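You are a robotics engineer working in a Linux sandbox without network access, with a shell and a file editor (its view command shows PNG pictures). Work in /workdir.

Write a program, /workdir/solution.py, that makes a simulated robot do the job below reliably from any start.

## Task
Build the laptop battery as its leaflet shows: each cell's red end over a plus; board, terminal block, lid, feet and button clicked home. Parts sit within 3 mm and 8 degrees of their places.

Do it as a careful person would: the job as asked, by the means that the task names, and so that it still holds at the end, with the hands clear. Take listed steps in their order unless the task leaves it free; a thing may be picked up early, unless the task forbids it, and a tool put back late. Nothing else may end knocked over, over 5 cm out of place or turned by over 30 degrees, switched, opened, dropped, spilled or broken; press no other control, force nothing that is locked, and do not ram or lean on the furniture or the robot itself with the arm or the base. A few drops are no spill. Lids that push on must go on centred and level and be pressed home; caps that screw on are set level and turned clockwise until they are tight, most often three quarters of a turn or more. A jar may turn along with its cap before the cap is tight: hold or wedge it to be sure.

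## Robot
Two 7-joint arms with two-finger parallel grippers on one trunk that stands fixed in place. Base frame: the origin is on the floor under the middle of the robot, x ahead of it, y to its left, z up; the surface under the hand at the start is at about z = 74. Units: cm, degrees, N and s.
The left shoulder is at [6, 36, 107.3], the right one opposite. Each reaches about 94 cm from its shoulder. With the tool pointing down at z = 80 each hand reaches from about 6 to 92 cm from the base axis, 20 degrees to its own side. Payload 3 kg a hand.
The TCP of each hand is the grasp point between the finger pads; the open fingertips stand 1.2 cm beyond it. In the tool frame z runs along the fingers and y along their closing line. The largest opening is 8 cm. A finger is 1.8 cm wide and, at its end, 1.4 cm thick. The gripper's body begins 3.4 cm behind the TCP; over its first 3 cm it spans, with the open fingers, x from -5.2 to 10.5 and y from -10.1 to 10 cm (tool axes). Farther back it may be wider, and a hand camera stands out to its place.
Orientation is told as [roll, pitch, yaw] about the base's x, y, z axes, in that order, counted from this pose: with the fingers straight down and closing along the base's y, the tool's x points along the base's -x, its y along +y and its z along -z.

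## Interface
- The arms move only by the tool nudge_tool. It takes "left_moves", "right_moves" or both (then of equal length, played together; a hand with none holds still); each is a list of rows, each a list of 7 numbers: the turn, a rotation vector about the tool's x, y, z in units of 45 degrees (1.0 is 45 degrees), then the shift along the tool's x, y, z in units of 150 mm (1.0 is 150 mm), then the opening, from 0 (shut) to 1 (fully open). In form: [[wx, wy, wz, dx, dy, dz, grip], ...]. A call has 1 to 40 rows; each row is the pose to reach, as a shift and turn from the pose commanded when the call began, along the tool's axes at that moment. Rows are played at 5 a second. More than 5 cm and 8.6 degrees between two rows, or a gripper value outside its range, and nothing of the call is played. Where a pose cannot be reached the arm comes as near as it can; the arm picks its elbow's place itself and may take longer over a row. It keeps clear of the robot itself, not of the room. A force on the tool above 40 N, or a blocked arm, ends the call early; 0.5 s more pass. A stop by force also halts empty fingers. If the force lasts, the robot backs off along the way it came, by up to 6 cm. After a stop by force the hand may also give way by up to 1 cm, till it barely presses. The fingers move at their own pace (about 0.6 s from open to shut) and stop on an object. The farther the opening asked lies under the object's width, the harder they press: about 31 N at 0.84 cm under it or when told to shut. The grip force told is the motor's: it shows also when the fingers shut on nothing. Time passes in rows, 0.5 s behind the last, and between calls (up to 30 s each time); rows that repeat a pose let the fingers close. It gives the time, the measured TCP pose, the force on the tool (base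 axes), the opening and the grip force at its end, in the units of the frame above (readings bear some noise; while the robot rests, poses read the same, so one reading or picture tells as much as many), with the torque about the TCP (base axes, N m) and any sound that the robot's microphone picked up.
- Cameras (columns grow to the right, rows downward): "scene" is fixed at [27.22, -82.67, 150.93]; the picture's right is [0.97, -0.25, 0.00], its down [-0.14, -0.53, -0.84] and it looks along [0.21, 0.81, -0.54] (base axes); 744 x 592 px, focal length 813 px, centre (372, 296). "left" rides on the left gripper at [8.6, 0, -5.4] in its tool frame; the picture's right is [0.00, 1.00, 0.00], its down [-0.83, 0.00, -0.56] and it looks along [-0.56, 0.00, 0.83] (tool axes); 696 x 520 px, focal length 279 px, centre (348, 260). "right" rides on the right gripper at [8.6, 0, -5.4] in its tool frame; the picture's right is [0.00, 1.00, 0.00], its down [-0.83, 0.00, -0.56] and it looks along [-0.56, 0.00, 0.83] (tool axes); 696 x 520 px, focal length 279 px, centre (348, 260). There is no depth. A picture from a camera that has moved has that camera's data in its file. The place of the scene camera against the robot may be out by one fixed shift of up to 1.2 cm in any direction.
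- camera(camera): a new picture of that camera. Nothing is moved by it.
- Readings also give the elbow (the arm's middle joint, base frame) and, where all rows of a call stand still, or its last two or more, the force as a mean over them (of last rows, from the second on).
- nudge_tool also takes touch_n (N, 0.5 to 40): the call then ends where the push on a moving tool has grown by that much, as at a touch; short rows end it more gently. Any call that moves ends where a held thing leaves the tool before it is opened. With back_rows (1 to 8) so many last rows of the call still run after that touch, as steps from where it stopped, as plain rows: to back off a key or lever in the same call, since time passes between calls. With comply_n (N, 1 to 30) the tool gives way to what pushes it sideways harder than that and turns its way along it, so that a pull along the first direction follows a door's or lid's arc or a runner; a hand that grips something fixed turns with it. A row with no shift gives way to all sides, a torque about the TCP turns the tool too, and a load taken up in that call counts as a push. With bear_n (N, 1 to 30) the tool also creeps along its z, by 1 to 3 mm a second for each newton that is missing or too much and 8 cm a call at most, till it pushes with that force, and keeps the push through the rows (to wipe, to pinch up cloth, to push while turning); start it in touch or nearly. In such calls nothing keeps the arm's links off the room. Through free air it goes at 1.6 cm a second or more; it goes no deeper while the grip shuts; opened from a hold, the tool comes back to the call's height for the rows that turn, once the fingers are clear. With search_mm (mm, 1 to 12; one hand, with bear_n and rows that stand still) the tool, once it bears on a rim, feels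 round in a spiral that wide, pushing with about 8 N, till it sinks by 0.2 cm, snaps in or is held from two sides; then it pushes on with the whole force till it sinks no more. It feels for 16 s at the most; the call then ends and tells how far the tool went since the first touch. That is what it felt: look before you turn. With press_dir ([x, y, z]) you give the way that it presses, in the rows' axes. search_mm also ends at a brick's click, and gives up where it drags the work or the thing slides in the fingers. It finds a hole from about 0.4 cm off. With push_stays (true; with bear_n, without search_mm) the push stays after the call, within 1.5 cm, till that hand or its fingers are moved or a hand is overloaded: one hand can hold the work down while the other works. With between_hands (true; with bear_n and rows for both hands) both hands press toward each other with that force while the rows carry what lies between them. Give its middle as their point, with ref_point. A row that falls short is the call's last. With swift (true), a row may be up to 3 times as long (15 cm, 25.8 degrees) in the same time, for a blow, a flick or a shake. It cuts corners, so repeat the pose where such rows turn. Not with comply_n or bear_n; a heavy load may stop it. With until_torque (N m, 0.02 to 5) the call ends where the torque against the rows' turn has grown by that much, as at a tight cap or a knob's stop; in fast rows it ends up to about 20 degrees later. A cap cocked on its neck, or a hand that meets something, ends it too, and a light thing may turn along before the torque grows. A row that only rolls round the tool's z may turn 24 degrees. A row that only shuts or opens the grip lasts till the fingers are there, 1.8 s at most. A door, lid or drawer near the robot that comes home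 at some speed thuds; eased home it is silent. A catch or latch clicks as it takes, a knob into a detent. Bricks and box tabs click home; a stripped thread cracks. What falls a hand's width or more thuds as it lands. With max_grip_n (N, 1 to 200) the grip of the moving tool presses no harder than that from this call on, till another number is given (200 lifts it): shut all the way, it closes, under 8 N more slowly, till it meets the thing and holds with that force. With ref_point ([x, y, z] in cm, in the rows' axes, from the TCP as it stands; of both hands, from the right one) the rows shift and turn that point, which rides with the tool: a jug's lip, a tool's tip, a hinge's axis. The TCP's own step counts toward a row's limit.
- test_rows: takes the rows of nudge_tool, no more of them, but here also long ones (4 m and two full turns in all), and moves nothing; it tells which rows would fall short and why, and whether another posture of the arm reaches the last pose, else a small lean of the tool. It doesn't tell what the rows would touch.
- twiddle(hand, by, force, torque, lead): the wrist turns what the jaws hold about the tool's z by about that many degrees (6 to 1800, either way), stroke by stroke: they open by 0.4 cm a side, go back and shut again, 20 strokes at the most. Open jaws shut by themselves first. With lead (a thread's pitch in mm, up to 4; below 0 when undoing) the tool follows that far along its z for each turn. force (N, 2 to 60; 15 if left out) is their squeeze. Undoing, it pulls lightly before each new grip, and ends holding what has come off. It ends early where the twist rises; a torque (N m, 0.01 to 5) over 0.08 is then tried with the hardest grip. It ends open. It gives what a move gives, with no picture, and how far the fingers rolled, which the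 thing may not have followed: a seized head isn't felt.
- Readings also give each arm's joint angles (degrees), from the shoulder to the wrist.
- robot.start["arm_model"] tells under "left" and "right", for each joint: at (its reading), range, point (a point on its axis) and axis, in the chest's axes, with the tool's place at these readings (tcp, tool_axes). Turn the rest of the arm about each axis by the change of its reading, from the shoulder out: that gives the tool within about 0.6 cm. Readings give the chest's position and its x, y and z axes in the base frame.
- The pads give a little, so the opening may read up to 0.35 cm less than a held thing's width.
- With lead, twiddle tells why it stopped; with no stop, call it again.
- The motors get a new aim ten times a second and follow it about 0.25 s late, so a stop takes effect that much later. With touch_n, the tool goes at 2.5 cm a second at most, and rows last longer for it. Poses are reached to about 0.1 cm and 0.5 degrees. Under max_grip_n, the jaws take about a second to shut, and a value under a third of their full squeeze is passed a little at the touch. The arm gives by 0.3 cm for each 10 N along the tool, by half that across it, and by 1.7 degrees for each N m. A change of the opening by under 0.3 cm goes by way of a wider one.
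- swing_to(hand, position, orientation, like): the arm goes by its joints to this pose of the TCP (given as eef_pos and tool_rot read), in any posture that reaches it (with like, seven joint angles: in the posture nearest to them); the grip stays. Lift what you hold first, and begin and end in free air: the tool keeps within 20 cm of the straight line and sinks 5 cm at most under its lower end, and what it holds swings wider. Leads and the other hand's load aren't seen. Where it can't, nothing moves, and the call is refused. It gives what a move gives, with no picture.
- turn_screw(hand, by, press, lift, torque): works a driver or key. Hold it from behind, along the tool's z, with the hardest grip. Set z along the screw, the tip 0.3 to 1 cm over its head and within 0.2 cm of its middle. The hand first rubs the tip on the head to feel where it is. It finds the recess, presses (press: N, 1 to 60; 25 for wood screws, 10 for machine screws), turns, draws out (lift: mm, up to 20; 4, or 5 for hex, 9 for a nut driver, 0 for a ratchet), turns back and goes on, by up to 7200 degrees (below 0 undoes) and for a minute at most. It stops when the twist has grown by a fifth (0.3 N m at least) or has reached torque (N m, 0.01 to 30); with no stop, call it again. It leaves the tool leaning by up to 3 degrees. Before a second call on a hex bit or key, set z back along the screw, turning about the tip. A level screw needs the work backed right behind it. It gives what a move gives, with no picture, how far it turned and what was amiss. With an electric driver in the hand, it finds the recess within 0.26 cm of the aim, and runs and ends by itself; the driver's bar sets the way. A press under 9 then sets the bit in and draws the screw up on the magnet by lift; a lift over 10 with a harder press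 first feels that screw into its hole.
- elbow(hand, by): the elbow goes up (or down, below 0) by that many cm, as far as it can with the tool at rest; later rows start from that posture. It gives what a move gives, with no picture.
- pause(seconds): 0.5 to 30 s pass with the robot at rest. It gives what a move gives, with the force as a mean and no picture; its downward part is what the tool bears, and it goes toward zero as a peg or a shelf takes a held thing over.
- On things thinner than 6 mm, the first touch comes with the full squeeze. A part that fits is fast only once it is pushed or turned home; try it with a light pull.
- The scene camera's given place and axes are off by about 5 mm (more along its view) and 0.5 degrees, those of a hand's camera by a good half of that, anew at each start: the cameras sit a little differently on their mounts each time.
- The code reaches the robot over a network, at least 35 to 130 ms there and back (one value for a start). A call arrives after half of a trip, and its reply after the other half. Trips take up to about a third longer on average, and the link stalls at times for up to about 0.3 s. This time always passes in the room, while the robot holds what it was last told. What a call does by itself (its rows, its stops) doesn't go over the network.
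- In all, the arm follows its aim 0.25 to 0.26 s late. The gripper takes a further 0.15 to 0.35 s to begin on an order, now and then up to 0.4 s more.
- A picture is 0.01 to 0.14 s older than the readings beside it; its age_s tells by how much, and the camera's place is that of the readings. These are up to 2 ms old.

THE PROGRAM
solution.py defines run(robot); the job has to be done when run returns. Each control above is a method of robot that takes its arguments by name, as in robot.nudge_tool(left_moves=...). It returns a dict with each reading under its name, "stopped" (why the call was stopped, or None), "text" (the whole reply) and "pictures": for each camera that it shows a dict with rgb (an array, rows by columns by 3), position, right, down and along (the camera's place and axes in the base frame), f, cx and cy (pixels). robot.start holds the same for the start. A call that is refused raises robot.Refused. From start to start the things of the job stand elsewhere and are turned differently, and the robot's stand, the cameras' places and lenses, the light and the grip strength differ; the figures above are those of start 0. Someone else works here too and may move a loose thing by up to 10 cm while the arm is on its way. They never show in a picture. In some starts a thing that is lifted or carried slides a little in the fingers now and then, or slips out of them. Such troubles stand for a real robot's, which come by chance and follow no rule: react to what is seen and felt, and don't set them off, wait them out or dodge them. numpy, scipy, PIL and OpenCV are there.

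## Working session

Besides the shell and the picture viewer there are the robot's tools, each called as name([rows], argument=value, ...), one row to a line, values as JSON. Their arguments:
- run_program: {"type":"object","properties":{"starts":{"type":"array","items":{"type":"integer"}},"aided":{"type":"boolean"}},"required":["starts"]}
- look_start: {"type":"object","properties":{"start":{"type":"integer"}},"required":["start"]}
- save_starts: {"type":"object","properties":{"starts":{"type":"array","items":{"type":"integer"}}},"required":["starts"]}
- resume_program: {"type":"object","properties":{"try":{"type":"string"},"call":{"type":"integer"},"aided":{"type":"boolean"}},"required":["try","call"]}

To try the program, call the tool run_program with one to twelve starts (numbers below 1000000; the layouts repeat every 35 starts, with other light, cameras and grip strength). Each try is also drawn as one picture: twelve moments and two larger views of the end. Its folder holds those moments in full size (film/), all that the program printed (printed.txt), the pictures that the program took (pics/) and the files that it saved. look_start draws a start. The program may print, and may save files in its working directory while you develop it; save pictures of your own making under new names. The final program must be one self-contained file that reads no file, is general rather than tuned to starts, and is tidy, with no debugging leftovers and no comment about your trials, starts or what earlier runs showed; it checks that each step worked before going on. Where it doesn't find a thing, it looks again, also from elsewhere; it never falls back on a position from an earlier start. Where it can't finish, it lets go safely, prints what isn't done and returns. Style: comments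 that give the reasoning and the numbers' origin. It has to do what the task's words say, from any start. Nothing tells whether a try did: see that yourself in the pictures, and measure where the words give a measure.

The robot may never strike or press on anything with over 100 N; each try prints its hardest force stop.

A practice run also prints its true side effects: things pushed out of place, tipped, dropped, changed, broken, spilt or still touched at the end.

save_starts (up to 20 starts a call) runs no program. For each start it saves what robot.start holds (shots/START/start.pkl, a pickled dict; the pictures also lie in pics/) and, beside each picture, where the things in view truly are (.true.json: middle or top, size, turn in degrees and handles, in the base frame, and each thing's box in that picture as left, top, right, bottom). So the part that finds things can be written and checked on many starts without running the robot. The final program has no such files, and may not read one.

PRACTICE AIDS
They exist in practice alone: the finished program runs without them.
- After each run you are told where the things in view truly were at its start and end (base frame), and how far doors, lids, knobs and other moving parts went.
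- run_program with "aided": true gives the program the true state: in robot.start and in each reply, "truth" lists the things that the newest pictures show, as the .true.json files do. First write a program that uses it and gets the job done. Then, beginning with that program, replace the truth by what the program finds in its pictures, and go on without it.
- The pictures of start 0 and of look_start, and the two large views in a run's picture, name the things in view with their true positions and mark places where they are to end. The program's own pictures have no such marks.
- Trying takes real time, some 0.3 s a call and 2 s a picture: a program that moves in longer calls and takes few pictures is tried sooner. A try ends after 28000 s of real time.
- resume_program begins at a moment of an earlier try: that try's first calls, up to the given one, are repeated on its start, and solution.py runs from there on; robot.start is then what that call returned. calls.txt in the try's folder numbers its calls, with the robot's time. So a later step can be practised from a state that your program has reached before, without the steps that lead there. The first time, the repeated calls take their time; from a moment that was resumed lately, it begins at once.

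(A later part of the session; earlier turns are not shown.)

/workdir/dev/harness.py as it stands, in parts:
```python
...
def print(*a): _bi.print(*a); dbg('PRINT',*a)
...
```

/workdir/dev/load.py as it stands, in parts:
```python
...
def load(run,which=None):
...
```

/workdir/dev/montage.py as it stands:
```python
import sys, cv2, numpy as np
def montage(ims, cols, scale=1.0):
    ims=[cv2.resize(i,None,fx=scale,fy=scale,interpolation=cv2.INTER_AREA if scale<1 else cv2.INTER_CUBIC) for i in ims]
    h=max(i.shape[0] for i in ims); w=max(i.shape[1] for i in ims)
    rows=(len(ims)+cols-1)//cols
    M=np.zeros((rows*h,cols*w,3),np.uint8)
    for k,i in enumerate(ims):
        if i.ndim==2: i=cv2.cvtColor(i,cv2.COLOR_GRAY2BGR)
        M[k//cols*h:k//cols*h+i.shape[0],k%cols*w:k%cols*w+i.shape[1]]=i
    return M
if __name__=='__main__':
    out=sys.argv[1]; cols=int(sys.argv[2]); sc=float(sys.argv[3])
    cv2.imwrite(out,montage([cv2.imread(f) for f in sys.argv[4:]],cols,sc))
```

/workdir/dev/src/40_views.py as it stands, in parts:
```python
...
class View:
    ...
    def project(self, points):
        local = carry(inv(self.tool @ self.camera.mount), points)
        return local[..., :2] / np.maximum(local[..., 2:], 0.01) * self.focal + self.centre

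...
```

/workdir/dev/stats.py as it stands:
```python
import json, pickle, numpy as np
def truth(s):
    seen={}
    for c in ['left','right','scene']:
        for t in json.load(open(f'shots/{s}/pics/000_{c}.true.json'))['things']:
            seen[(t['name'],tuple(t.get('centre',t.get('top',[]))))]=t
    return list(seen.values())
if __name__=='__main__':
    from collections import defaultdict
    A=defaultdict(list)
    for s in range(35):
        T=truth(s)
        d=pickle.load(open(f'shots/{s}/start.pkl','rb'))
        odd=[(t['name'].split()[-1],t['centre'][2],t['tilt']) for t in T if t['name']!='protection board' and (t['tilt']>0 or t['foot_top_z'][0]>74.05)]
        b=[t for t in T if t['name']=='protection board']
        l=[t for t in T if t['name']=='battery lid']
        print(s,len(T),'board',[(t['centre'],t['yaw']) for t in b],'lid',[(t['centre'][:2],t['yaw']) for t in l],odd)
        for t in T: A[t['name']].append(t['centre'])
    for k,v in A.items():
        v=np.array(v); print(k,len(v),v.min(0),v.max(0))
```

```bash
cd /workdir && cat dev/src/70_bench.py dev/src/80_planner.py
```

```text
# ---------------------------------------------------------------------------
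# The bench: what stands where
# ---------------------------------------------------------------------------

SURE = 0.47            # true things score 0.5 and more, look-alikes up to 0.43
LIKELY = 0.33          # enough to go and look from close by


def first_line(places, strength, start):
    """Middle of the first long straight line beyond start, counted from the jig outward."""
    beyond = (places / start > 1) & (strength > 0.25)
    if not beyond.any():
        raise Setback("an edge of the table is not in view")
    close = beyond & (abs(places) < abs(places[beyond]).min() + 2.5)
    return np.average(places[close], weights=strength[close])


def table_edges(chart):
    """The table's left (at the wall), right and near edge; the jig is screwed on square to them."""
    across = np.percentile(chart.grain[abs(chart.ys) < 20, :, 0], 30, axis=0)
    along = np.percentile(-chart.grain[:, abs(chart.xs) < 24, 0], 30, axis=1)
    return (first_line(chart.xs, across, -17), first_line(chart.xs, across, 17),
            first_line(chart.ys, along, -6))


def find_leaflet(chart, frame, views):
    """The leaflet, by its foot line: white behind it, and table before it and beside its ends."""
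    whiteness = blur(np.clip(chart.tones[..., 2], 0, 0.08), 1.5)
    inside = np.c_[np.linspace(-1, 1, 15) * (LEAFLET.half[0] - 1), np.full(15, 0.7)]
    outside = np.r_[inside[1:-1] * [1, -1], inside[[0, -1]] * [1.1, 1]]
    feet = plane_grid(inv(chart.origin) @ frame, (-25, 25), (8, 30), 0.4)[..., :2].reshape(-1, 1, 2)

    def contrast(yaw):
        white, table = (sample(whiteness, (feet + points @ turn(z=yaw)[:2, :2].T) / chart.pitch)
                        for points in (inside, outside))
        return (white - table).mean(1)

    yaw = max(range(-25, 26), key=lambda yaw: contrast(yaw).max())
    foot = chart.origin @ shift(*feet[contrast(yaw).argmax(), 0], 0.5) @ turn(z=yaw)
    guess = foot @ LEAFLET.postures[0] @ shift(y=LEAFLET.half[1])
    leaflet = fit(LEAFLET, guess, views, lying_slack(LEAFLET, guess, 0.6, 0.1, 0.7, 1.0))
    if leaflet.support < SURE:
        raise Setback("the leaflet is not in view")
    return leaflet


def within(places, solids, margin=0.0):
    """Which places lie, seen from above, inside one of these level boxes."""
    inside = np.zeros(len(places), bool)
    for middle, half in solids:
        level = np.c_[places[:, :2], np.full(len(places), middle[2, 3])]
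        inside |= (abs(carry(inv(middle), level)) < half + margin).all(1)
    return inside


class Bench:
    def __init__(self, views, tray):
        self.frame = tray
        self.hosts = {TRAY: tray}  # the tray has some play in its jig; the lid joins it later
        chart = Chart(views, tray, (-55, 45), (-35, 34), 0.25)
        self.left, self.right, self.near = table_edges(chart)
        leaflet = find_leaflet(chart, tray, views).pose
        x, y, z = LEAFLET.half
        foot = shift(*carry(leaflet, (0, -y, 0))) @ turn(z=yaw_of(leaflet))
        self.under_leaflet = box(foot, (-x, x), (0, 30), (-1, 1))
        self.tall = [box(tray, (self.left - 20, self.left), (-90, 90), (-50, 120)),
                     box(leaflet, (-x, x), (-y, y), (-12, z))]
        self.table = box(tray, (self.left, 90), (self.near, 90), (-4, 0))
        self.jig = box(tray, (-15.6, 15.6), (-4.6, 4.6), (0, 0.8))
        self.shell = box(tray, (-13.6, 13.7), (-2.9, 2.9), (0, TRAY_RIM))
        clamps = [box(tray, (side * 12.1, side * 14.5), (-3.7, 3.7), (0, 1.7)) for side in (-1, 1)]
        next_kit = box(tray, (self.right + 6, 90), (self.near, 90), (0, 3))
        self.fixtures = [self.jig, self.shell, *clamps, next_kit]
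        self.trivets = []          # low things that parts may stand on
        self.slots = []            # poses in which the stand holds a board
        self.slot_walls = []
        self.loose, self.built = [], {}

    def seat_pose(self, seat):
        return self.hosts[seat.host] @ shift(*seat.place)

    def height(self, place):
        return place[2] - self.frame[2, 3]

    def things(self, but=()):
        """Boxes of all that stands on the table."""
        parts = [*self.loose, *self.built.values()]
        return self.fixtures + [part.solid for part in parts if part not in but]

    def screens(self, but=None):
        """What can hide a part that sits in the tray or in the stand."""
        return [self.shell, *self.slot_walls,
                *((part.pose, 0.9 * part.kind.half) for part in self.built.values() if part is not but)]

    def sweep(self, views, around=None, radius=0.0):
        x, y = (self.left, self.right + 8), (self.near - 1, 32)
        if around is not None:
            u, v, _ = carry(inv(self.frame), around)
            x, y = (u - radius, u + radius), (v - radius, v + radius)
        return Sweep(views, self.frame, x, y)

    def on_table(self, places):
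        u, v, _ = carry(inv(self.frame), places).T
        return ((self.left + 0.7 < u) & (u < self.right + 6) & (v > self.near)
                & ~within(places, [self.under_leaflet, self.jig]))

    def find_fixtures(self, sweep):
        """The cell rest with its pegs, and the stand with its five slots."""
        for kind, top in ((REST, 0.65), (STAND, 0.5)):
            found = [fit(kind, guess, nearest_views(sweep.views, place_of(guess)),
                         lying_slack(kind, guess, 0.3, 0, 0, 1))
                     for _, guess in sweep.guesses(kind, UPRIGHT, 0.0, self.on_table, 3)]
            best = max(found, key=lambda part: part.score, default=None)
            if best is None or best.score < LIKELY:
                continue
            (x, y, z), base = kind.half, best.pose @ shift(z=-kind.half[2])
            self.trivets.append(box(base, (-x, x), (-y, y), (0, top)))
            if kind is STAND:
                middles = [base @ shift(along) for along in (-8, -4, 0, 4, 8)]
                self.slots = [middle @ shift(z=top + BOARD.half[2]) for middle in middles]
                self.slot_walls = [box(middle, (-0.5, 0.5), (-2.8, 2.8), (0, 1.2)) for middle in middles]
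        self.fixtures += self.trivets + self.slot_walls

    def refit(self, kind, guess, views):
        """The part at rest near this pose: level on the table, unless something props it up."""
        screens = self.screens()
        guess = right_way_round(kind, guess, views, screens)
        lean = 2.0 if kind is LID else 6.0
        level = levelled(guess)
        level[2, 3] = self.frame[2, 3] + kind.extent(level)
        flat = fit(kind, level, views, lying_slack(kind, level, 0.3, 0.02, 0.1, lean / 2), screens)
        props = self.fixtures + [part.solid for part in self.loose if norm(part.place - flat.place) > 1]
        if gaps([flat.solid], props).min() > 0.5:
            return flat
        propped = fit(kind, guess, views, lying_slack(kind, guess, 0.3, 0.3, lean, lean / 2), screens)
        has_room = gaps([flat.solid], self.fixtures).min() > -0.25
        return flat if has_room and flat.support > propped.support - 0.06 else propped

    def candidates(self, kind, sweep, count, fallen):
        """The best fit at each likely spot, the likeliest first; `fallen` also tries unusual rests."""
        floors = [(0.0, self.on_table), (0.5, lambda places: within(places, self.trivets, 2.0))]
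        if fallen:
            floors += [(height, lambda places: within(places, [self.jig], 1.0))
                       for height in (0.8, 1.4, 2.0, 2.6, 3.2)]
        guesses = [(1.0, slot) for slot in self.slots] if kind is BOARD else []
        for posture in kind.postures if fallen or kind is PLATE else kind.postures[:1]:
            for floor, allowed in floors:
                guesses += sweep.guesses(kind, posture, floor, allowed, 4 + 3 * count)
        guesses = [pose for _, pose in sorted(guesses, key=lambda guess: -guess[0])]
        while guesses:
            spot = place_of(guesses[0])
            here = [norm((place_of(guess) - spot)[:2]) < 1.5 for guess in guesses]
            views = nearest_views(sweep.views, spot)
            if views:
                fits = [self.refit(kind, guess, views) for guess in itertools.compress(guesses, here)]
                yield max(fits, key=lambda part: part.score)
            guesses = [guess for guess, tried in zip(guesses, here) if not tried]

    def missing(self, kind):
        known = [*self.loose, *self.built.values()]
        return sum(seat.kind is kind for seat in SEATS) - sum(part.kind is kind for part in known)

    def admit(self, part, least):
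        taken = [self.table, *(other.solid for other in [*self.loose, *self.built.values()])]
        if self.missing(part.kind) and part.score > least and gaps([part.kernel], taken).min() > 0:
            self.loose.append(part)

    def take_stock(self, kind, sweep, fallen=False, least=LIKELY):
        """Add the parts of this kind that are not accounted for; return whether all are now."""
        count, doubtful = self.missing(kind), []
        for part in itertools.islice(self.candidates(kind, sweep, count, fallen), count and 8 + 4 * count):
            self.admit(part, SURE)
            doubtful.append(part)
            if not self.missing(kind):
                break
        for part in sorted(doubtful, key=lambda part: -part.score):
            self.admit(part, least)
        return not self.missing(kind)


# ---------------------------------------------------------------------------
# Planning grips, ways and viewpoints
# ---------------------------------------------------------------------------

CLEAR_HEIGHT = 5.0     # above this nothing is in the way: the finished battery is 4.6 high
PITCHES = (0, 10, -10, 18, -18, 25, -25, -30, 33, 42, 50)  # beyond these the hand meets the table
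BITE_POINTS = np.array(list(itertools.product(np.linspace(-0.9, 0.9, 13), [0], np.linspace(-TIP, 1, 15))))


@dataclass
class Grip:
    tool: np.ndarray       # the tool's pose in the part's frame
    closing: np.ndarray    # the part's direction that ends up along the closing line
    width: float
    cost: float
    exact: bool            # whether it is good enough to build the part in
    opening: float = 0.0


@dataclass
class Plan:
    part: Part
    grip: Grip
    cost: float
    goal: np.ndarray       # the part's pose at the end
    final: bool            # whether that is its seat; if not, it is set down to be gripped anew


def lowest(solids):
    return min(corners(solid)[:, 2].min() for solid in solids)


def uprightness(kind, pose):
    return max((pose @ twin)[2, 2] for twin in kind.twins)


@cache
def biting(pitch, depth):
    """The tool whose pads reach this deep below the origin, with the part below it centred there."""
    pads = carry(turn(y=pitch), BITE_POINTS)
    rise = -pads[:, 2].min() - depth
    return tool_pose((-pads[pads[:, 2] + rise < 0, 0].mean(), 0, rise), 0, pitch)


def pinches(kind, posture):
    """Ways to pinch, from above, a thing of this kind that rests in this posture."""
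    disc = kind.axis is not None and abs(posture[2, kind.axis]) > 0.5
    for yaw in range(0, 360, 15 if disc else 90):
        frame = turn(z=yaw)
        length, width, height = (2 * kind.extent(posture, axis) for axis in frame[:3, :3].T)
        closing = np.argmax(abs(frame[:3, 1] @ posture[:3, :3]))
        if width > FULL_OPENING - 1:
            continue
        proper = closing in kind.pinch and uprightness(kind, posture) > 0.5
        shares = (0,) if disc or closing == kind.axis else (0, 0.13, -0.13, 0.25, -0.25, 0.38, -0.38)
        # Closing fingers turn a slim thing into line, so they need not start in line with it.
        skews = (0, 12, -12, 25, -25, 38, -38) if length > 1.9 * width < 4 else (0,)
        skews = (0, 10, -10) if closing == kind.axis else skews
        rolls = (0, 15, -15) if kind is CELL and proper else (0,)
        for pitch, share, skew, roll in itertools.product(PITCHES, shares, skews, rolls):
            depth = min(kind.bite + 0.005 * abs(pitch) + (0 if proper else 0.2), height - 0.06)
            tool = (frame @ turn(x=roll) @ shift(share * length, 0, height / 2) @ turn(z=skew)
                    @ biting(pitch, round(depth, 2)))
            cost = (abs(pitch) / 12 + 6 * abs(share) + abs(skew) / 6 + abs(roll) / 10
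                    + (kind.pinch.index(closing) if proper and not disc else 0))
            exact = (proper and not skew and not roll and abs(pitch) <= 25
                     and abs(share) <= (0.25 if length > 4 else 0))
            angle = np.radians(abs(skew))
            opening = (width + 2 * FINGER_HALF * np.sin(angle)) / np.cos(angle)
            across = (inv(posture) @ frame @ turn(x=roll))[:3, 1]
            yield Grip(inv(posture) @ tool, across, width, cost, exact, opening)


@cache
def grip_table(kind, face):
    posture = inv(QUARTER_TURNS[face])
    grips = list(pinches(kind, posture))
    if kind is LID and face == 0:
        # Near the leaflet the wide hand has no room across the lid, but it can hold the socket.
        grips += [replace(grip, tool=shift(*SOCKET_AT) @ grip.tool, cost=grip.cost + 2)
                  for grip in pinches(SOCKET, posture) if grip.exact]
    return sorted(grips, key=lambda grip: grip.cost)


def grips_on(part):
    return grip_table(part.kind, face_up(part.pose))


class Planner:
    def __init__(self, arm, bench):
        self.arm, self.bench = arm, bench
        # A place from where any turn of the hand is free: before the tray, at an easy reach.
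        self.hub = carry(bench.frame, (0, -6, 14))
        outward = (self.hub - arm.shoulder) * [1, 1, 0]
        self.hub += unit(outward) * (np.clip(norm(outward), 46, 60) - norm(outward))

    def body(self, tool):
        return body_boxes(tool) + [self.arm.wrist_box(tool)]

    def airy(self, tool, opening, load=(), margin=0.3):
        """Whether the hand gets there and keeps off the wall and the leaflet."""
        solids = [*self.body(tool), *finger_boxes(tool, opening), *load]
        return self.arm.reaches(tool) and gaps(solids, self.bench.tall).min() > margin

    def fits(self, tool, opening, part, things):
        """Whether the hand has room down at this part, with these things around."""
        return (self.airy(tool, opening)
                and gaps(self.body(tool), [self.bench.table, part.solid, *things]).min() > 0.15
                and gaps(finger_boxes(tool, opening), [self.bench.table, *things]).min() > 0.02
                and gaps(finger_boxes(tool, opening + 0.3), things).min() > 0.02)

    def hover(self, tool, load=()):
        """The pose right above this one from which the hand and its load can travel."""
        bottom = lowest([*finger_boxes(tool, FULL_OPENING), *body_boxes(tool), *load])
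        return shift(z=max(0.0, self.bench.frame[2, 3] + CLEAR_HEIGHT - bottom)) @ tool

    def effort(self, start, goal):
        """A small cost for turning the wrist, which takes most of the travel time."""
        return abs(self.arm.coordinates(start)[6] - self.arm.coordinates(goal)[6]) / 360

    def with_room(self, part, grip, things):
        """The grip with the widest opening for which there is room, or None."""
        tool = part.pose @ grip.tool
        if self.airy(tool, grip.opening) and self.airy(shift(z=CLEAR_HEIGHT) @ tool, grip.opening):
            for spare, cost in ((1.4, 0.0), (0.8, 0.4), (0.4, 1.5)):
                opening = min(grip.opening + spare, FULL_OPENING)
                if self.fits(tool, opening, part, things):
                    return replace(grip, opening=opening, cost=grip.cost + cost)
        return None

    def drop_at(self, seat, tool):
        """How far above its seat the part stays when the fingers come down on the rim."""
        rim = {TRAY: TRAY_RIM, LID: LID_TOP}[seat.host] - (1.0 if seat.kind is LID else 0.0)
        tips = lowest(finger_boxes(tool, 2 * seat.kind.extent(self.bench.seat_pose(seat), tool[:3, 1])))
        return max(0.0, self.bench.hosts[seat.host][2, 3] + rim + 0.06 - tips)

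    def to_seat(self, part, seat, things):
        """The best plan that takes the part straight to its seat, or None."""
        best = None
        neighbours = [other.solid for other in self.bench.built.values() if other.kind is not LID]
        for grip in grips_on(part):
            if best and grip.cost >= best.cost:
                break
            grip = self.with_room(part, grip, things) if grip.exact else None
            for twin in part.kind.twins if grip else ():
                goal = self.bench.seat_pose(seat) @ twin
                start, tool = part.pose @ grip.tool, goal @ grip.tool
                cost = grip.cost + self.effort(self.arm.aim, start) + self.effort(start, tool)
                if tool[2, 2] > -0.8 or (best and cost >= best.cost):
                    continue
                drop = self.drop_at(seat, tool)
                fingers = finger_boxes(shift(z=drop) @ tool, grip.width)
                if (drop < (0.55 if part.kind is CELL else 0.03) and self.airy(tool, grip.opening)
                        and gaps(fingers, [self.bench.table, *neighbours]).min() > -0.15):
                    best = Plan(part, grip, cost, goal, True)
        return best

    def free_spots(self, part, things):
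        """Places on the bare table, roomy and in easy reach, the best first."""
        bench = self.bench
        spots = plane_grid(bench.frame, (bench.left + 20, bench.right), (bench.near + 6, 20), 1.5).reshape(-1, 3)
        room = gaps([(shift(*spot + 0.3 * UP), np.zeros(3)) for spot in spots],
                    [bench.under_leaflet, *things]).min(1) - max(part.kind.half[:2])
        reach = norm((spots - self.arm.shoulder)[:, :2], axis=1)
        worth = np.minimum(room, 4) - norm(spots - part.place, axis=1) / 30 - ramp(abs(reach - 54), 12, 26) * 4
        chosen = []
        for index in np.argsort(-worth):
            if room[index] > 0 and all(norm(spots[index] - spot) > 4 for spot in chosen):
                chosen.append(spots[index])
        return chosen[:8]

    def rests(self, part, grip, spots, righting):
        """Poses in which the part can be let go, each with the one that it settles into."""
        top = QUARTER_TURNS[face_up(part.pose)]
        postures = [(inv(top), inv(top))]
        if righting:
            # The hand tips by 82 degrees at most over the table; the part falls into the rest.
            closing = np.round(grip.tool[:3, 1])
            postures = [(inv(top) @ turn(*closing * side * angle), inv(top) @ turn(*closing * side * 90))
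                        for angle in (90, 85, 82) for side in (-1, 1)]
            postures = [(held, settled) for held, settled in postures if (held @ grip.tool)[2, 2] < -0.6
                        and uprightness(part.kind, settled) > uprightness(part.kind, inv(top)) + 0.5]
        for spot, (held, settled), yaw in itertools.product(spots, postures, range(0, 360, 30)):
            yield [shift(*spot + part.kind.extent(posture) * UP) @ turn(z=yaw_of(part.pose @ top) + yaw) @ posture
                   for posture in (held, settled)]

    def to_table(self, part, seat, things):
        """A plan that sets the part down where it can be gripped better, more upright if need be."""
        spots = self.free_spots(part, self.bench.things(but=[part]))
        for righting in (True, False) if uprightness(part.kind, part.pose) < 0.7 else (False,):
            for grip in grips_on(part):
                if righting and next(self.rests(part, grip, spots, righting), None) is None:
                    continue
                grip = self.with_room(part, grip, things)
                for goal, settled in self.rests(part, grip, spots, righting) if grip else ():
                    if (self.fits(goal @ grip.tool, grip.width + 1.2, Part(part.kind, goal), things)
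                            and self.promising(Part(part.kind, settled), seat, things, righting)):
                        return Plan(part, grip, grip.cost + 10, goal, False)
        return None

    def promising(self, part, seat, things, righted):
        """Whether the job can go on once the part rests like this."""
        if seat is None:
            return True
        if uprightness(part.kind, part.pose) > 0.7:
            return self.to_seat(part, seat, things) is not None
        return righted or any(self.with_room(part, grip, things) for grip in grips_on(part)
                              if next(self.rests(part, grip, [part.place], True), None))

    def route(self, goal, opening, held, margin):
        """Poses to pass, goal included, on a free way from where the hand is; None if there is none."""
        start = self.arm.aim

        def detour(tool, share, lean, rise):
            c = self.arm.coordinates(tool)
            place = c[:3] + share * (self.hub - c[:3]) + rise * UP
            return shift(*place) @ turn(*lean * c[3:6]) @ turn(z=c[6]) @ FINGERS_DOWN

        def passable(tool):
            # The ends may be tight, so the margin grows with the distance from them.
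            away = min(norm(difference(end, tool) * [1, 1, 1, 0.1, 0.1, 0.1]) for end in (start, goal))
            load = [(tool @ held.pose, held.kind.half)] if held else []
            return away < 0.5 or self.airy(tool, opening, load, margin * min(away / 10, 1))

        detours = [(), [(0.3, 1, 0)], [(0, 1, 6)], [(0.6, 0.5, 0)], [(1, 0, 0)],
                   [(0.3, 1, 0), (1, 0, 0)], [(0, 1, 9), (1, 0, 0)]]
        for out, back in sorted(itertools.product(range(len(detours)), repeat=2), key=sum):
            way = [*(detour(start, *step) for step in detours[out]),
                   *(detour(goal, *step) for step in detours[back][::-1]), goal]
            if all(passable(tool) for a, b in zip([start, *way], way) for tool in self.arm.line(a, b, 2.5)):
                return way
        return None

    def viewpoints(self, place, height, yaws):
        """Free poses from which the camera sees this place, as nearly from above as can be."""
        inward = unit((self.hub - place) * [1, 1, 0])
        for aside, yaw, pitch in itertools.product(range(0, 30, 3), yaws, (12, 0, 25)):
            tool = tool_pose((0, 0, 0), yaw, pitch)
            tool = shift(*place + height * UP + aside * inward - carry(tool, CAMERA_AT)) @ tool
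            ahead = carry(inv(tool), place) - CAMERA_AT
            in_view = -0.2 < -ahead[0] / ahead[2] < 1.0 and abs(ahead[1]) < 0.8 * ahead[2]
            if in_view and self.airy(tool, FULL_OPENING, margin=2.0):
                yield tool
```

```bash
cd /workdir && cat dev/src/85_hand.py dev/src/90_job.py dev/harness.py dev/x_topple.py; cat lg; ls dev runs
```

```text
# ---------------------------------------------------------------------------
# Looking around
# ---------------------------------------------------------------------------

# Where the idle right hand waits, and where the left one looks for the tray from: the first
# view covers the table before the left shoulder, the others what lies around that.
RIGHT_HAND_REST = ((42, -40, 108), (18, -70, 108))
FIRST_LOOKS = ((55, 22, 100), (66, 24, 104), (48, 34, 102), (52, 4, 104), (66, 4, 106))
# Camera along and above the tray, yaw and pitch: turning and tipping the hand separates
# the camera's mounting error from the tray's place.
CALIBRATION_VIEWS = ((-8, 15, -85, 0), (-3, 17, -85, 24), (0, 16, 0, 0), (3, 17, 75, 24), (8, 15, 75, 0))
SEARCH_ORDER = (LID, CELL, BLOCK, BUTTON, BOARD, FOOT, PLATE)  # the plainest to see first


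class Scout:
    """Moves the left hand through free air and keeps the picture of the bench up to date."""

    def __init__(self, robot):
        self.robot = robot
        self.arm = Arm(robot, "left")
        self.camera = Camera(inv(self.arm.pose) @ camera_pose(robot.start["pictures"]["left"]))
        self.bench = self.planner = None
        self.held = None           # the part in the hand, with its pose in the tool's frame

    def look(self):
        picture = self.robot.camera(camera="left")["pictures"]["left"]
        return View(picture, self.arm.pose, self.arm.width, self.camera)

    def go(self, goal, step=4.0, rest=0):
        stopped = self.arm.move(goal, step, rest)
        if stopped or norm(difference(goal, self.arm.pose)[:3]) > 1.5:
            raise Setback(f"the hand did not arrive ({stopped or 'out of reach'})")

    def load(self, tool):
        return [(tool @ self.held.pose, self.held.kind.half)] if self.held else []

    def rise(self):
        """Straight up to the travelling height. After a push, the first move can fall short of it."""
        hover = self.planner.hover(self.arm.aim, self.load(self.arm.aim))
        for _ in range(3):
            if self.arm.pose[2, 3] > hover[2, 3] - 0.3:
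                return
            stopped = self.arm.move(hover, step=1.3, rest=1)
            if stopped:
                raise Setback(f"the hand did not rise ({stopped})")

    def travel(self, goal):
        """Go there around the wall and the leaflet; at speed the arm cuts corners and needs more room."""
        self.rise()
        for margin, step in ((1.8, 4.0), (0.3, 1.5)):
            way = self.planner.route(goal, self.arm.opening, self.held, margin)
            if way:
                for tool in way:
                    self.go(tool, step, rest=2 if tool is goal else 0)
                return
        raise Setback("there is no free way")

    def look_from(self, eye, yaw, pitch):
        tool = tool_pose((0, 0, 0), yaw, pitch)
        self.go(shift(*eye - carry(tool, CAMERA_AT)) @ tool, rest=2)
        return self.look()

    def look_at(self, place, height, yaws=None):
        now = self.arm.coordinates(self.arm.aim)[6]
        yaws = yaws or [now + change for change in (0, 30, -30, 60, -60, 90, -90, 135, -135, 180)]
        for tool in itertools.islice(self.planner.viewpoints(place, height, yaws), 12):
            if self.planner.route(tool, self.arm.opening, self.held, 0.3):
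                self.travel(tool)
                break
        return self.look()

    def find_tray(self):
        for position in FIRST_LOOKS:
            self.go(tool_pose(position, 0, 10), rest=2)
            views = [self.look()]
            tray = spot_tray(views[0])
            if tray is None:
                continue
            try:
                views += [self.look_from(carry(tray, (x, 0, z)), yaw_of(tray) + 90 + yaw, pitch)
                          for x, z, yaw, pitch in CALIBRATION_VIEWS]
                return calibrate(views[1:], tray), views
            except Setback as trouble:
                print(f"Looking for the tray again: {trouble}.")
        raise Setback("the tray was not found")

    def explore(self):
        """Find the tray, then from above it the room around, and only then look for the parts."""
        idle = Arm(self.robot, "right")
        for position in RIGHT_HAND_REST:
            idle.move(tool_pose(position))
        tray, views = self.find_tray()
        self.camera.table_tone = table_tone(views, tray)
        for height in (29, 33, 24):
            views += [self.look_from(carry(tray, (x, y, height)), yaw_of(tray) + 90 + yaw, pitch)
                      for x, y, yaw, pitch in ((-12, 0, 75, 0), (4, -15, 0, 18))]
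            try:
                self.bench = Bench(views, tray)
                break
            except Setback as trouble:
                print(f"Looking at the room again: {trouble}.")
        else:
            raise Setback("the room around the tray could not be made out")
        self.planner = Planner(self.arm, self.bench)
        sweep = self.bench.sweep(views + self.survey())
        self.bench.find_fixtures(sweep)
        for kind in SEARCH_ORDER:
            self.bench.take_stock(kind, sweep)

    def survey(self, height=24):
        """Views of the whole table, close enough together to see each part from nearly above."""
        bench, views = self.bench, []
        self.arm.opening = FULL_OPENING
        rows = (bench.near + 5, -4, 12)
        for column, x in enumerate(np.linspace(bench.right - 6, bench.left + 14, 4)):
            for y in rows[::-1] if column % 2 else rows:
                views.append(self.look_at(carry(bench.frame, (x, y, 0)), height, [yaw_of(bench.frame) + 90]))
        return views

    def views_around(self, place, height, spread):
        return [self.look_at(place + carry(turn(z=yaw), (spread, 0, 0)), height) for yaw in (0, 120, 240)]

    def search(self, kind, near=None):
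        """Look for parts of this kind that are unaccounted for: first close by, then all over."""
        bench = self.bench
        self.arm.opening = FULL_OPENING
        if near is not None:
            sweep = bench.sweep(self.views_around(near, 20, 6), near, 15)
            if bench.take_stock(kind, sweep, fallen=True, least=SURE):
                return
        for height in (24, 19):
            if bench.take_stock(kind, bench.sweep(self.survey(height)), fallen=True):
                return


# ---------------------------------------------------------------------------
# Building
# ---------------------------------------------------------------------------

TOUCH = 4.0            # N; well above the force reading's noise of about 0.5 N
PRESS = 26.0           # N; more than the catches need, and below the robot's own stop at 40 N
SETBACKS_PER_SEAT = 8


def pinched(pose, grip):
    """The part's pose in the tool's frame once the jaws have centred it and turned it into line."""
    in_line = turn(*swing(pose[:3, :3] @ grip.closing, (0, 1, 0))) @ pose
    return shift(y=-in_line[1, 3]) @ in_line


def held_slack(pose, scale):
    """Slack of a held part: it can slide along the pads and pivot between them."""
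    slack = np.diag([0.12 * scale, 0.02, 0.12 * scale, 0.3, 2.5 * scale, 0.3])
    return np.column_stack([difference(pose, nudged(np.eye(4), change) @ pose) for change in slack])


class Builder(Scout):
    def lower(self, goal, beyond, force=TOUCH):
        """Go down to beyond the goal, or till the push is this hard; return the height left."""
        self.arm.move(shift(z=-beyond) @ goal, step=0.15, touch_n=force)
        self.check_hold()
        return self.arm.pose[2, 3] - goal[2, 3]

    def check_hold(self):
        if self.held and self.arm.width < self.held_width - 0.3:
            raise Setback(f"the {self.held.kind.name} is not in the fingers")

    def plan(self, seat):
        bench, planner = self.bench, self.planner
        parts = [part for part in bench.loose if part.kind is seat.kind]
        for planning in (planner.to_seat, planner.to_table):
            plans = [planning(part, seat, bench.things(but=[part])) for part in parts]
            if any(plans):
                return min(filter(None, plans), key=lambda plan: plan.cost + 3 * (plan.part.score < SURE))
        raise Setback(f"there is no way to grip a {seat.kind.name}")

    def confirm(self, part):
        """Look at the part from right above; if it has been moved, find it again and say so."""
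        slack = lying_slack(part.kind, part.pose, 0.15, 0.03, 1.0, 2.0)
        seen = fit(part.kind, part.pose, [self.look()], slack, self.bench.screens())
        dbg('CONFIRM', part.kind.name, difference(part.pose, seen.pose), seen.support, seen.tint)
        if seen.score > LIKELY and norm(seen.place - part.place) < 0.25:
            part.pose = seen.pose
            return True
        self.bench.loose.remove(part)
        self.search(part.kind, part.place)
        return False

    def pick(self, part, grip):
        arm = self.arm
        tool = part.pose @ grip.tool
        above = shift(z=0.5 + part.kind.bite) @ tool
        self.go(above, step=1.5, rest=1)
        arm.settle(above, 0.08)
        if self.lower(tool, 0.0) > 0.3:
            raise Setback(f"the fingers met something beside the {part.kind.name}")
        arm.set_opening(0.0)
        self.bench.loose.remove(part)
        self.held, self.held_width = Part(part.kind, pinched(inv(arm.pose) @ part.pose, grip)), grip.width
        self.check_hold()
        self.held_width = arm.width
        self.rise()
        self.check_hold()

    def measure(self, seat):
        """See how the part lies in the fingers now, and where its host has got to."""
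        bench, view, held = self.bench, self.look(), self.held
        pose = view.tool @ held.pose
        seen = fit(held.kind, pose, [view], held_slack(held.pose, 1))
        wide = fit(held.kind, pose, [view], held_slack(held.pose, 3), reaches=(24, 12, 8, 5))
        dbg('HELD', held.kind.name, place_of(inv(view.tool) @ seen.pose), difference(inv(held.pose), inv(seen.pose) @ view.tool), seen.support,
            'wide', difference(inv(held.pose), inv(wide.pose) @ view.tool), wide.support)
        if wide.support > seen.support + 0.2:
            seen = wide
        if seen.support > LIKELY:
            held.pose = inv(view.tool) @ seen.pose
        if seat:
            host = bench.hosts[seat.host]
            screens = [seen.solid, *(part.solid for part in bench.built.values() if seat.host is TRAY)]
            found = fit(seat.host, host, [view], lying_slack(seat.host, host, 0.06, 0.01, 0, 0.2), screens, (8, 5))
            if found.support > LIKELY:
                bench.hosts[seat.host] = found.pose

    def release(self, spare):
        self.arm.set_opening(self.arm.width + spare)
        self.held = None
        self.rise()

    def insert(self, seat, twin):
        """Bring the held part down into its seat; return whether it went in."""
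        arm = self.arm
        self.measure(seat)
        tool = self.bench.seat_pose(seat) @ twin @ inv(self.held.pose)
        tool = shift(z=self.planner.drop_at(seat, tool)) @ tool
        above = shift(z=seat.entry + 0.25) @ tool
        self.go(above, step=1.2, rest=1)
        arm.settle(above)
        left = self.lower(tool, 0.15)
        dbg('LOWERED', seat.kind.name, left, arm.sounds)
        if left > 0.25 and not arm.clicked:
            arm.play([arm.aim] * 8, bear_n=8, search_mm=3, press_dir=(-UP @ arm.aim[:3, :3]).tolist())
            self.check_hold()
            left = arm.pose[2, 3] - tool[2, 3]
            dbg('SEARCHED', left, arm.sounds)
        if left > 0.35 and not arm.clicked:
            return False
        if seat.click and not arm.clicked:
            self.lower(arm.aim, 1.8, PRESS)
            dbg('PRESSED', arm.pose[2, 3] - tool[2, 3], arm.sounds)
        return True

    def press_home(self, seat):
        """Push on the part's top with the shut fingertips; return how far too high it then stands."""
        arm, pose = self.arm, self.bench.seat_pose(seat)
        top = carry(pose, (0, 0, seat.kind.half[2] + TIP))
        tools = [tool_pose(top, yaw_of(pose) + yaw) for yaw in (0, 180, 90)]
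        tool = next(tool for tool in tools if self.planner.airy(tool, 0))
        arm.opening = 0.0
        self.travel(self.planner.hover(tool))
        self.go(shift(z=0.9) @ tool, step=1.2, rest=2)
        left = self.lower(tool, 1.5, PRESS if seat.click else 2 * TOUCH)
        dbg('FINGERTIP', seat.kind.name, left, arm.sounds)
        self.rise()
        return left

    def build_in(self, plan, seat):
        arm, bench = self.arm, self.bench
        twin = inv(bench.seat_pose(seat)) @ plan.goal
        arm.sounds.clear()
        for _ in range(1 if seat.kind is LID else 3):
            if self.insert(seat, twin):
                break
            self.rise()
        else:
            raise Setback(f"the {seat.kind.name} does not go in")
        self.release(0.45)
        if seat.click:
            self.press_home(seat)
        goal = bench.seat_pose(seat) @ twin
        seen = fit(seat.kind, goal, [self.look()], lying_slack(seat.kind, goal, 0.15, 0.15, 2, 2), bench.screens())
        dbg('SEATED', seat.kind.name, difference(goal, seen.pose), seen.support, seen.tint, arm.sounds)
        bench.built[seat] = Part(seat.kind, goal)
        if seat.kind is LID:
            bench.hosts[LID] = goal

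    def set_down(self, plan):
        self.measure(None)
        tool = plan.goal @ inv(self.held.pose)
        self.go(shift(z=0.8) @ tool, step=1.2)
        self.lower(tool, 0.3)
        part = replace(plan.part, pose=levelled(self.arm.pose @ self.held.pose))
        self.release(1.2)
        views = self.views_around(part.place, 15, 3)
        self.bench.loose.append(self.bench.refit(part.kind, part.pose, views))
        dbg('SETDOWN', difference(part.pose, self.bench.loose[-1].pose), self.bench.loose[-1].score)

    def step(self, seat):
        if not any(part.kind is seat.kind for part in self.bench.loose):
            self.search(seat.kind)
        self.arm.raise_elbow()
        plan = self.plan(seat)
        dbg('PLAN', seat.kind.name, plan.final, plan.cost, self.arm.coordinates(plan.part.pose @ plan.grip.tool), plan.grip.width)
        self.arm.opening = plan.grip.opening
        self.travel(self.planner.hover(plan.part.pose @ plan.grip.tool))
        if not self.confirm(plan.part):
            return
        self.pick(plan.part, plan.grip)
        tool = plan.goal @ inv(self.held.pose)
        self.travel(self.planner.hover(tool, self.load(tool)))
        self.check_hold()
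        if plan.final:
            self.build_in(plan, seat)
        else:
            self.set_down(plan)

    def recover(self):
        if self.held:
            kind = self.held.kind
            self.release(1.0)
            self.search(kind, place_of(self.arm.pose) * [1, 1, 0] + self.bench.frame[2, 3] * UP)
        else:
            self.rise()


def run(robot):
    builder = Builder(robot)
    builder.explore()
    dbg('STOCK', ' '.join('%s %.2f' % (p.kind.name[-5:], p.score) for p in builder.bench.loose))
    for seat in SEATS:
        for _ in range(5):
            try:
                builder.step(seat)
            except Setback as trouble:
                print(f"{seat.kind.name}: {trouble}")
                builder.recover()
            if seat in builder.bench.built:
                break
        else:
            break
    builder.travel(tool_pose(builder.planner.hub + 6 * UP))
    builder.look()




# ======================= practice harness (not part of the final program) =======================
import json as _json, time as _time, traceback as _tb, builtins as _bi
np.set_printoptions(suppress=True, linewidth=200)
_LOG = open('log.txt', 'w'); _META = open('views.jsonl', 'w'); _T0=_time.time()
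def dbg(*a): _bi.print(*[np.round(x,2) if isinstance(x,(np.ndarray,float)) else x for x in a], file=_LOG, flush=True)
def print(*a): _bi.print(*a); dbg('PRINT',*a)
def _near(r):
    ro, pi, ya = r['left_tool_rot']; T = shift(*r['left_eef_pos']) @ turn(z=ya) @ turn(y=pi) @ turn(x=ro) @ FINGERS_DOWN
    ts = [(norm(np.array(t['centre']) - place_of(T)), i, t) for i, t in enumerate(r.get('truth') or [])]
    if not ts or min(ts)[0] > 2.5: return ''
    t = min(ts)[2]
    return '| %s %s tilt %s' % (t['name'][-5:], np.round(carry(inv(T), t['centre']), 1), t['tilt'])
class _Spy:
    def __init__(s, robot):
        s._r = robot; s.start = robot.start; s.Refused = robot.Refused; s.last = robot.start; s.n = 0; s.pics = 0; s.truth = robot.start.get('truth')
    def __getattr__(s, name):
        f = getattr(s._r, name)
        def call(**kw):
            r = f(**kw); s.n += 1
            if name == 'camera':
                s.truth = r.get('truth'); p = r['pictures'][kw['camera']]
                _META.write(_json.dumps(dict(n=s.n, cam=kw['camera'], pos=s.last['left_eef_pos'], rot=s.last['left_tool_rot'], w=s.last['left_width'], truth=s.truth)) + '\n'); _META.flush()
                dbg('  . %d pic %d' % (s.n, s.pics)); s.pics += 1
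            elif name == 'test_rows': dbg('  . %d test' % s.n, r['text'][:150])
            else:
                s.last = r
                extra = {k: v for k, v in r.items() if not k.startswith(('left_', 'right_', 'chest', 'stop', 'left joints', 'right joints')) and k not in ('text', 'truth', 'pictures', 'time_s')}
                dbg('  . %d t%.0f' % (s.n, r['time_s']), {k: v for k, v in kw.items() if not k.endswith(('moves','_dir'))} or '', r['left_eef_pos'], r['left_tool_rot'], 'F', r['left_contact_force'], 'w', r['left_width'], 'q', [round(q) for q in r['left_joint angles']], 'e', round(r['left_elbow'][1]), (r['stopped'] or '')[8:100], extra or '', _near(r))
            return r
        return call
_explore = Scout.explore
def _ex(self):
    try: _explore(self)
    finally:
        if self.bench: np.savez('cal.npz', tray=self.bench.frame, mount=self.camera.mount, tone=self.camera.table_tone)
Scout.explore = _ex
_look = Scout.look
def _lk(self):
    v = _look(self)
    if SPY.truth and self.bench:
        for t in SPY.truth:
            c = np.array(t['centre'])
            if norm((c - place_of(v.tool))[:2]) < 2.6: dbg('     truth', t['name'], c, 'uvz', carry(inv(self.bench.frame), c), 'yaw', t['yaw'], 'tilt', t['tilt'], 'tool', carry(inv(v.tool), c), 'held', place_of(self.held.pose) if self.held else '')
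    return v
Scout.look = _lk
_run = run
def run(robot):
    global SPY
    SPY = _Spy(robot)
    try: _run(SPY)
    except BaseException:
        dbg(_tb.format_exc()); raise
    finally: dbg('REAL', round(_time.time()-_T0), 'cpu', round(_time.process_time()))
def run(robot):
    b = Builder(robot); b.explore(); bench, arm, P = b.bench, b.arm, b.planner
    F = bench.frame; y0 = yaw_of(F) + 90
    dummy = Part(CELL, shift(*carry(F, (24, -14, 0))))
    spots = P.free_spots(dummy, bench.things())
    dbg('SPOTS', carry(inv(F), np.array(spots)))
    def free_yaw(spot, pitch):
        return max((y for y in range(-180, 180, 20) if P.airy(tool_pose(spot + 2 * UP, y, pitch), 0)),
                   key=lambda y: gaps(body_boxes(tool_pose(spot + 2 * UP, y, pitch)), bench.things()).min())
    arm.opening = 0
    if abs(F[0, 3] - 63.7) < 1:
      for pitches in ((0, 50, 56, 60, 64, 70), (-30, -34, -38)):
        yaw = free_yaw(spots[0], pitches[-1])
        for pitch in pitches:
            b.travel(tool_pose(spots[0] + 9 * UP, yaw, pitch))
            b.go(tool_pose(spots[0] + 4.5 * UP, yaw, pitch), 1.5)
            b.lower(tool_pose(spots[0] + 1 * UP, yaw, pitch), 0, 3)
            dbg('LIMIT', pitch, arm.reading('tool_rot'), arm.pose[2, 3] - 74, 'model', lowest(body_boxes(arm.pose)) - 74, lowest(finger_boxes(arm.pose, 0)) - 74)
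            b.rise()
    todo = [p for k in (BLOCK, BUTTON, FOOT, BOARD) for p in bench.loose if p.kind is k]
    for i, part in enumerate(todo):
        things = bench.things(but=[part])
        grips = [g for g in grips_on(part) if g.tool[2, 2] > -0.7 and g.cost < 5.3]
        grip = next(filter(None, (P.with_room(part, g, things) for g in grips)), None) or next(filter(None, (P.with_room(part, g, things) for g in grips_on(part))))
        arm.opening = grip.opening
        b.travel(P.hover(part.pose @ grip.tool)); b.look(); b.pick(part, grip)
        spot = P.free_spots(dummy, bench.things())[0]
        yaw = free_yaw(spot, -30)
        pitch, h = (-30, 2.2) if i != 3 else (-75, 11)
        b.travel(tool_pose(spot + 14 * UP, yaw, -30))
        b.go(tool_pose(spot + 14 * UP, yaw, pitch), 1.5)
        b.go(tool_pose(spot + h * UP, yaw, pitch), 1.5, rest=2)
        b.release(1.5); arm.opening = 8
        bench.loose.append(Part(part.kind, shift(*spot)))
        dbg('TOPPLED', part.kind.name)
        b.views_around(spot, 13, 6)
#!/bin/sh
# lg RUN START FROM TO : log lines between two call numbers
awk -v a=$3 -v b=$4 '/^  \. /{n=$2+0} n>=a && n<=b' runs/$1_start$2/log.txt | grep -v '^     truth' | grep -v ' pic [0-9]*$' | sed -E 's/ q \[[^]]*\] e -?[0-9]+//; s/in row [0-9]+ \(left hand\): //; s/the force on the tool changed by as much as was asked/TOUCH/; s/; the com[a-z ]*//; s/\{.touch_n.: ([0-9.]*)\}/T\1/; s/, / /g' | cut -c1-${5:-150}
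dev:
base.py
collect.py
geo.py
harness.py
load.py
montage.py
pics.py
show.py
slips.py
src
stats.py
t_cal.py
t_chart.py
t_col.py
t_dim.py
t_edge.py
t_fit0.py
t_guess.py
t_mem.py
t_one.py
t_plan.py
t_room.py
t_sec.py
x_topple.py

runs:
002_start1
004_start0
005_start0
007_start0
008_start0
009_start0
010_start1
010_start10
010_start12
010_start17
010_start2
010_start21
010_start25
010_start3
010_start31
010_start5
010_start8
010_start9
011_start0
012_start1
012_start11
012_start12
012_start17
012_start2
012_start25
012_start3
012_start4
012_start5
012_start6
012_start7
012_start9
013_start1
013_start11
013_start12
013_start13
013_start17
013_start2
013_start25
013_start3
013_start5
013_start6
013_start7
013_start9
014_start0
014_start11
014_start2
```

```bash
cd /workdir && ./mk; grep LIMIT runs/014_start0/log.txt; for s in 0 2 11; do echo == $s; grep -A12 TOPPLED runs/014_start$s/log.txt | grep -E 'TOPPLED|pic [0-9]' | tr '\n' ' '; echo; tail -3 runs/014_start$s/log.txt | cut -c1-250; done; cat dev/pics.py; cat dev/load.py
```

```text
LIMIT 0 [-0.1 -0.1 40. ] 1.24 model 4.62 -0.0
LIMIT 50 [ 0.2 50.1 40.2] 1.47 model 0.35 -0.02
LIMIT 56 [-0.1 56.  40. ] 1.82 model -0.0 0.38
LIMIT 60 [-0.1 59.9 40. ] 2.27 model -0.01 0.87
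LIMIT 64 [ 0.3 63.8 40.1] 2.69 model -0.04 1.33
LIMIT 70 [ 0.1 70.1 40.3] 3.36 model -0.06 2.09
LIMIT -30 [  0.  -30.    0.1] 1.52 model 0.34 -0.0
LIMIT -34 [ -0.2 -33.9  -0.1] 1.52 model -0.5 -0.02
LIMIT -38 [  0.3 -38.   -0.3] 1.51 model -1.37 -0.03
== 0
TOPPLED terminal block   . 98 pic 21   . 101 pic 22   . 104 pic 23 TOPPLED button   . 118 pic 25   . 121 pic 26   . 124 pic 27   . 127 pic 28 TOPPLED foot   . 138 pic 29   . 141 pic 30   . 144 pic 31   . 147 pic 32 TOPPLED foot   . 158 pic 33   . 161 pic 34   . 164 pic 35   . 167 pic 36 TOPPLED board   . 178 pic 37   . 181 pic 38   . 184 pic 39 
  . 183 t293  [43.97, -20.81, 79.96] [0.3, 12.0, -80.3] F [0.2, -0.5, -0.4] w 8.02 q [74, 53, -22, 82, 15, 60, -30] e 8   
  . 184 pic 39
REAL 305 cpu 12
== 2
TOPPLED terminal block   . 55 pic 21   . 58 pic 22   . 61 pic 23   . 64 pic 24 TOPPLED button   . 75 pic 25   . 78 pic 26   . 81 pic 27 
<run_path>.Setback: the hand did not arrive (stopped in row 4 (left hand): the arm was blocked; the commanded pose is now the measured one)

REAL 145 cpu 11
== 11
TOPPLED terminal block   . 58 pic 21   . 60 pic 22   . 63 pic 23   . 66 pic 24 TOPPLED button   . 79 pic 25   . 82 pic 26   . 84 pic 27   . 87 pic 28 TOPPLED foot   . 101 pic 29   . 104 pic 30   . 107 pic 31   . 110 pic 32 TOPPLED foot   . 122 pic 33   . 125 pic 34   . 127 pic 35   . 130 pic 36 TOPPLED board   . 141 pic 37   . 144 pic 38   . 147 pic 39 
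  . 146 t223  [60.74, -3.69, 80.0] [-0.1, 11.8, -59.9] F [0.2, -0.2, 0.6] w 8.0 q [44, 49, -9, 84, 3, 58, -24] e 17   
  . 147 pic 39
REAL 252 cpu 12
exec(open('dev/load.py').read())
ims=[]
for a in sys.argv[1:]:
    r,s,ks=a.split(':'); tray,V=load(f'runs/{r}_start{s}',[int(k) for k in ks.split(',')])
    ims+=[(255*(v.raw/255.)**0.75).astype(np.uint8) for v in V]
cv2.imwrite('out/a.png',montage(ims,2))
import glob, json, sys, os, pickle, time
sys.path.insert(0,'/workdir/dev')
from montage import montage
from stats import truth
for _f in sorted(glob.glob('/workdir/dev/src/*.py')): exec(compile(open(_f).read(),_f,'exec'))
def load(run,which=None):
    cal=np.load(run+'/cal.npz'); meta=[json.loads(l) for l in open(run+'/views.jsonl')]
    meta=[m for m in meta if m['cam']=='left']
    files=sorted((f for f in glob.glob(run+'/pics/*_left.png') if not f.endswith('/000_left.png')),key=lambda f:int(os.path.basename(f).split('_')[0]))
    V=[]; cam=Camera(cal['mount'])
    for k,(f,m) in enumerate(zip(files,meta)):
        if which is not None and k not in which: continue
        p=json.load(open(f[:-3]+'json')); p['rgb']=cv2.imread(f)[...,::-1]
        r,pi,y=m['rot']; tool=shift(*m['pos'])@turn(z=y)@turn(y=pi)@turn(x=r)@FINGERS_DOWN
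        v=View(p,tool,m['w'],cam); v.raw=np.ascontiguousarray(p['rgb'][...,::-1]); v.truth=m['truth']; v.k=k; V.append(v)
    cam.table_tone=cal['tone'] if 'tone' in cal else table_tone(V[:6],cal['tray'])
    return cal['tray'],V
def start_of(run): return int(run.split('start')[-1])
SURVEYS=sorted(glob.glob('/workdir/runs/009_*')+glob.glob('/workdir/runs/010_*'),key=start_of)

KINDS={'cell':CELL,'plate':PLATE,'board':BOARD,'block':BLOCK,'lid':LID,'foot':FOOT,'button':BUTTON}
def true_pose(t):
    k=KINDS[t['name'].split()[-1]]; P=shift(*t['centre'])@turn(z=t['yaw'])
    if k is LID: P=P@shift(z=-0.25)
    return k,P
def overlay(v,kind,pose,r=None,size=200,gam=0.7,others=()):
    c=v.project(place_of(pose)); r=r or max(25,1.25*abs(v.project(corners((pose,kind.half)))-c).max()); sc=size/2/r
    M=np.array([[sc,0,size/2-sc*c[0]],[0,sc,size/2-sc*c[1]]])
    im=cv2.warpAffine(v.raw,M,(size,size),flags=cv2.INTER_CUBIC); im=(255*(im/255.)**gam).astype(np.uint8)
    for P,col in [(o,(255,255,0)) for o in others]+[(pose,(255,0,255))]:
        for q in v.project(carry(P,outline_in(v,kind,P,())[0])):
            q=(M@np.r_[q,1]).round().astype(int)
            if 0<=q.min() and q.max()<size: im[q[1],q[0]]=col
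    return im
def old_shots(r):
    S=pickle.load(open(f'runs/{r}_start0/shots.pkl','rb')); tray,V=load('runs/009_start0',range(6)); out=[]
    for p in S:
        m=p['reading']; r_,pi,y=m['left_tool_rot']; tool=shift(*m['left_eef_pos'])@turn(z=y)@turn(y=pi)@turn(x=r_)@FINGERS_DOWN
        v=View(p,tool,m['left_width'],V[0].camera); v.raw=np.ascontiguousarray(p['rgb'][...,::-1]); v.tag=p['tag']; v.truth=p['reply'].get('truth'); out.append(v)
    return tray,out
```

View /workdir/start0/pics/000_scene.png

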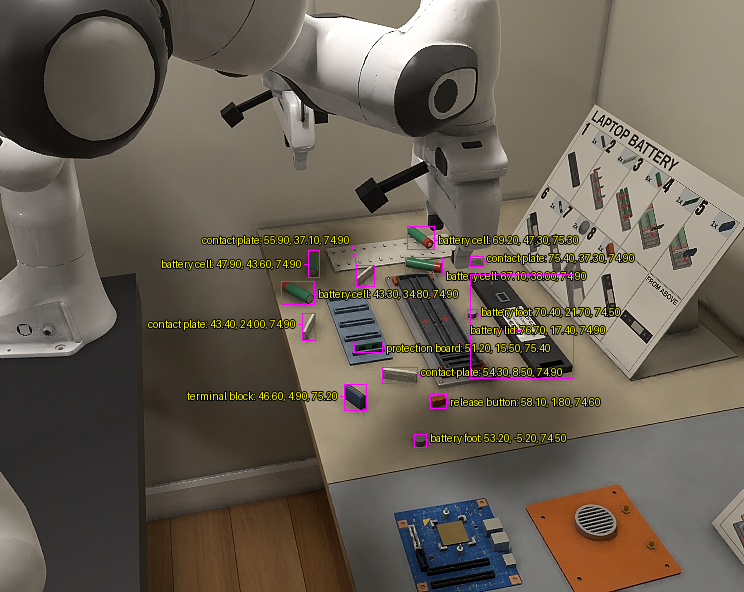

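```bash
cd /workdir && cat > dev/t_top.py <<'E'
exec(open('dev/load.py').read())
cases=[('014_start0','block',[21,22,23]),('014_start0','button',[25,26,27]),('014_start0','foot',[29,30,31]),('014_start0','foot',[33,34,35]),('014_start0','board',[37,38,39]),
('014_start2','block',[21,22,23]),('014_start2','button',[25,26,27]),
('014_start11','block',[21,22,23]),('014_start11','button',[25,26,27]),('014_start11','foot',[29,30,31]),('014_start11','foot',[33,34,35]),('014_start11','board',[37,38,39])]
if __name__=='__main__':
  ims=[]
  for run,name,ks in cases:
    tray,V=load('runs/'+run,ks)
    mid=np.mean([v.eye for v in V],0)
    ts=[t for v in V for t in v.truth if t['name'].endswith(name)]
    t=min(ts,key=lambda t:norm((np.array(t['centre'])-mid)[:2]))
    print(run,name,t['centre'],t['yaw'],t['tilt'])
    for v in V:
        c=v.project(np.array(t['centre'],float)); r=55 if name in('block','board') else 32; size=170; sc=size/2/r
        M=np.array([[sc,0,size/2-sc*c[0]],[0,sc,size/2-sc*c[1]]])
        im=cv2.warpAffine(v.raw,M,(size,size),flags=cv2.INTER_CUBIC); ims.append((255*(im/255.)**0.7).astype(np.uint8))
  cv2.imwrite('out/a.png',montage(ims,6))
E
OMP_NUM_THREADS=1 python dev/t_top.py
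```

```text
014_start0 block [46.8, -0.2, 74.5] -140.0 90
014_start0 button [63.0, -2.1, 75.0] 40.0 90
014_start0 foot [53.7, 2.7, 74.5] -45.0 0
014_start0 foot [53.1, -7.2, 74.5] 47.0 180
014_start0 board [46.0, -10.0, 74.2] -87.0 90
014_start2 block [45.3, -12.0, 74.5] 40.0 90
014_start2 button [52.9, -9.6, 74.5] -70.0 90
014_start11 block [57.6, -6.5, 74.5] 120.0 90
014_start11 button [64.9, -9.5, 74.6] -60.0 0
014_start11 foot [64.0, 7.8, 74.8] 174.0 90
014_start11 foot [56.2, 9.5, 74.8] 165.0 90
014_start11 board [60.7, 6.6, 74.2] -60.0 90
```

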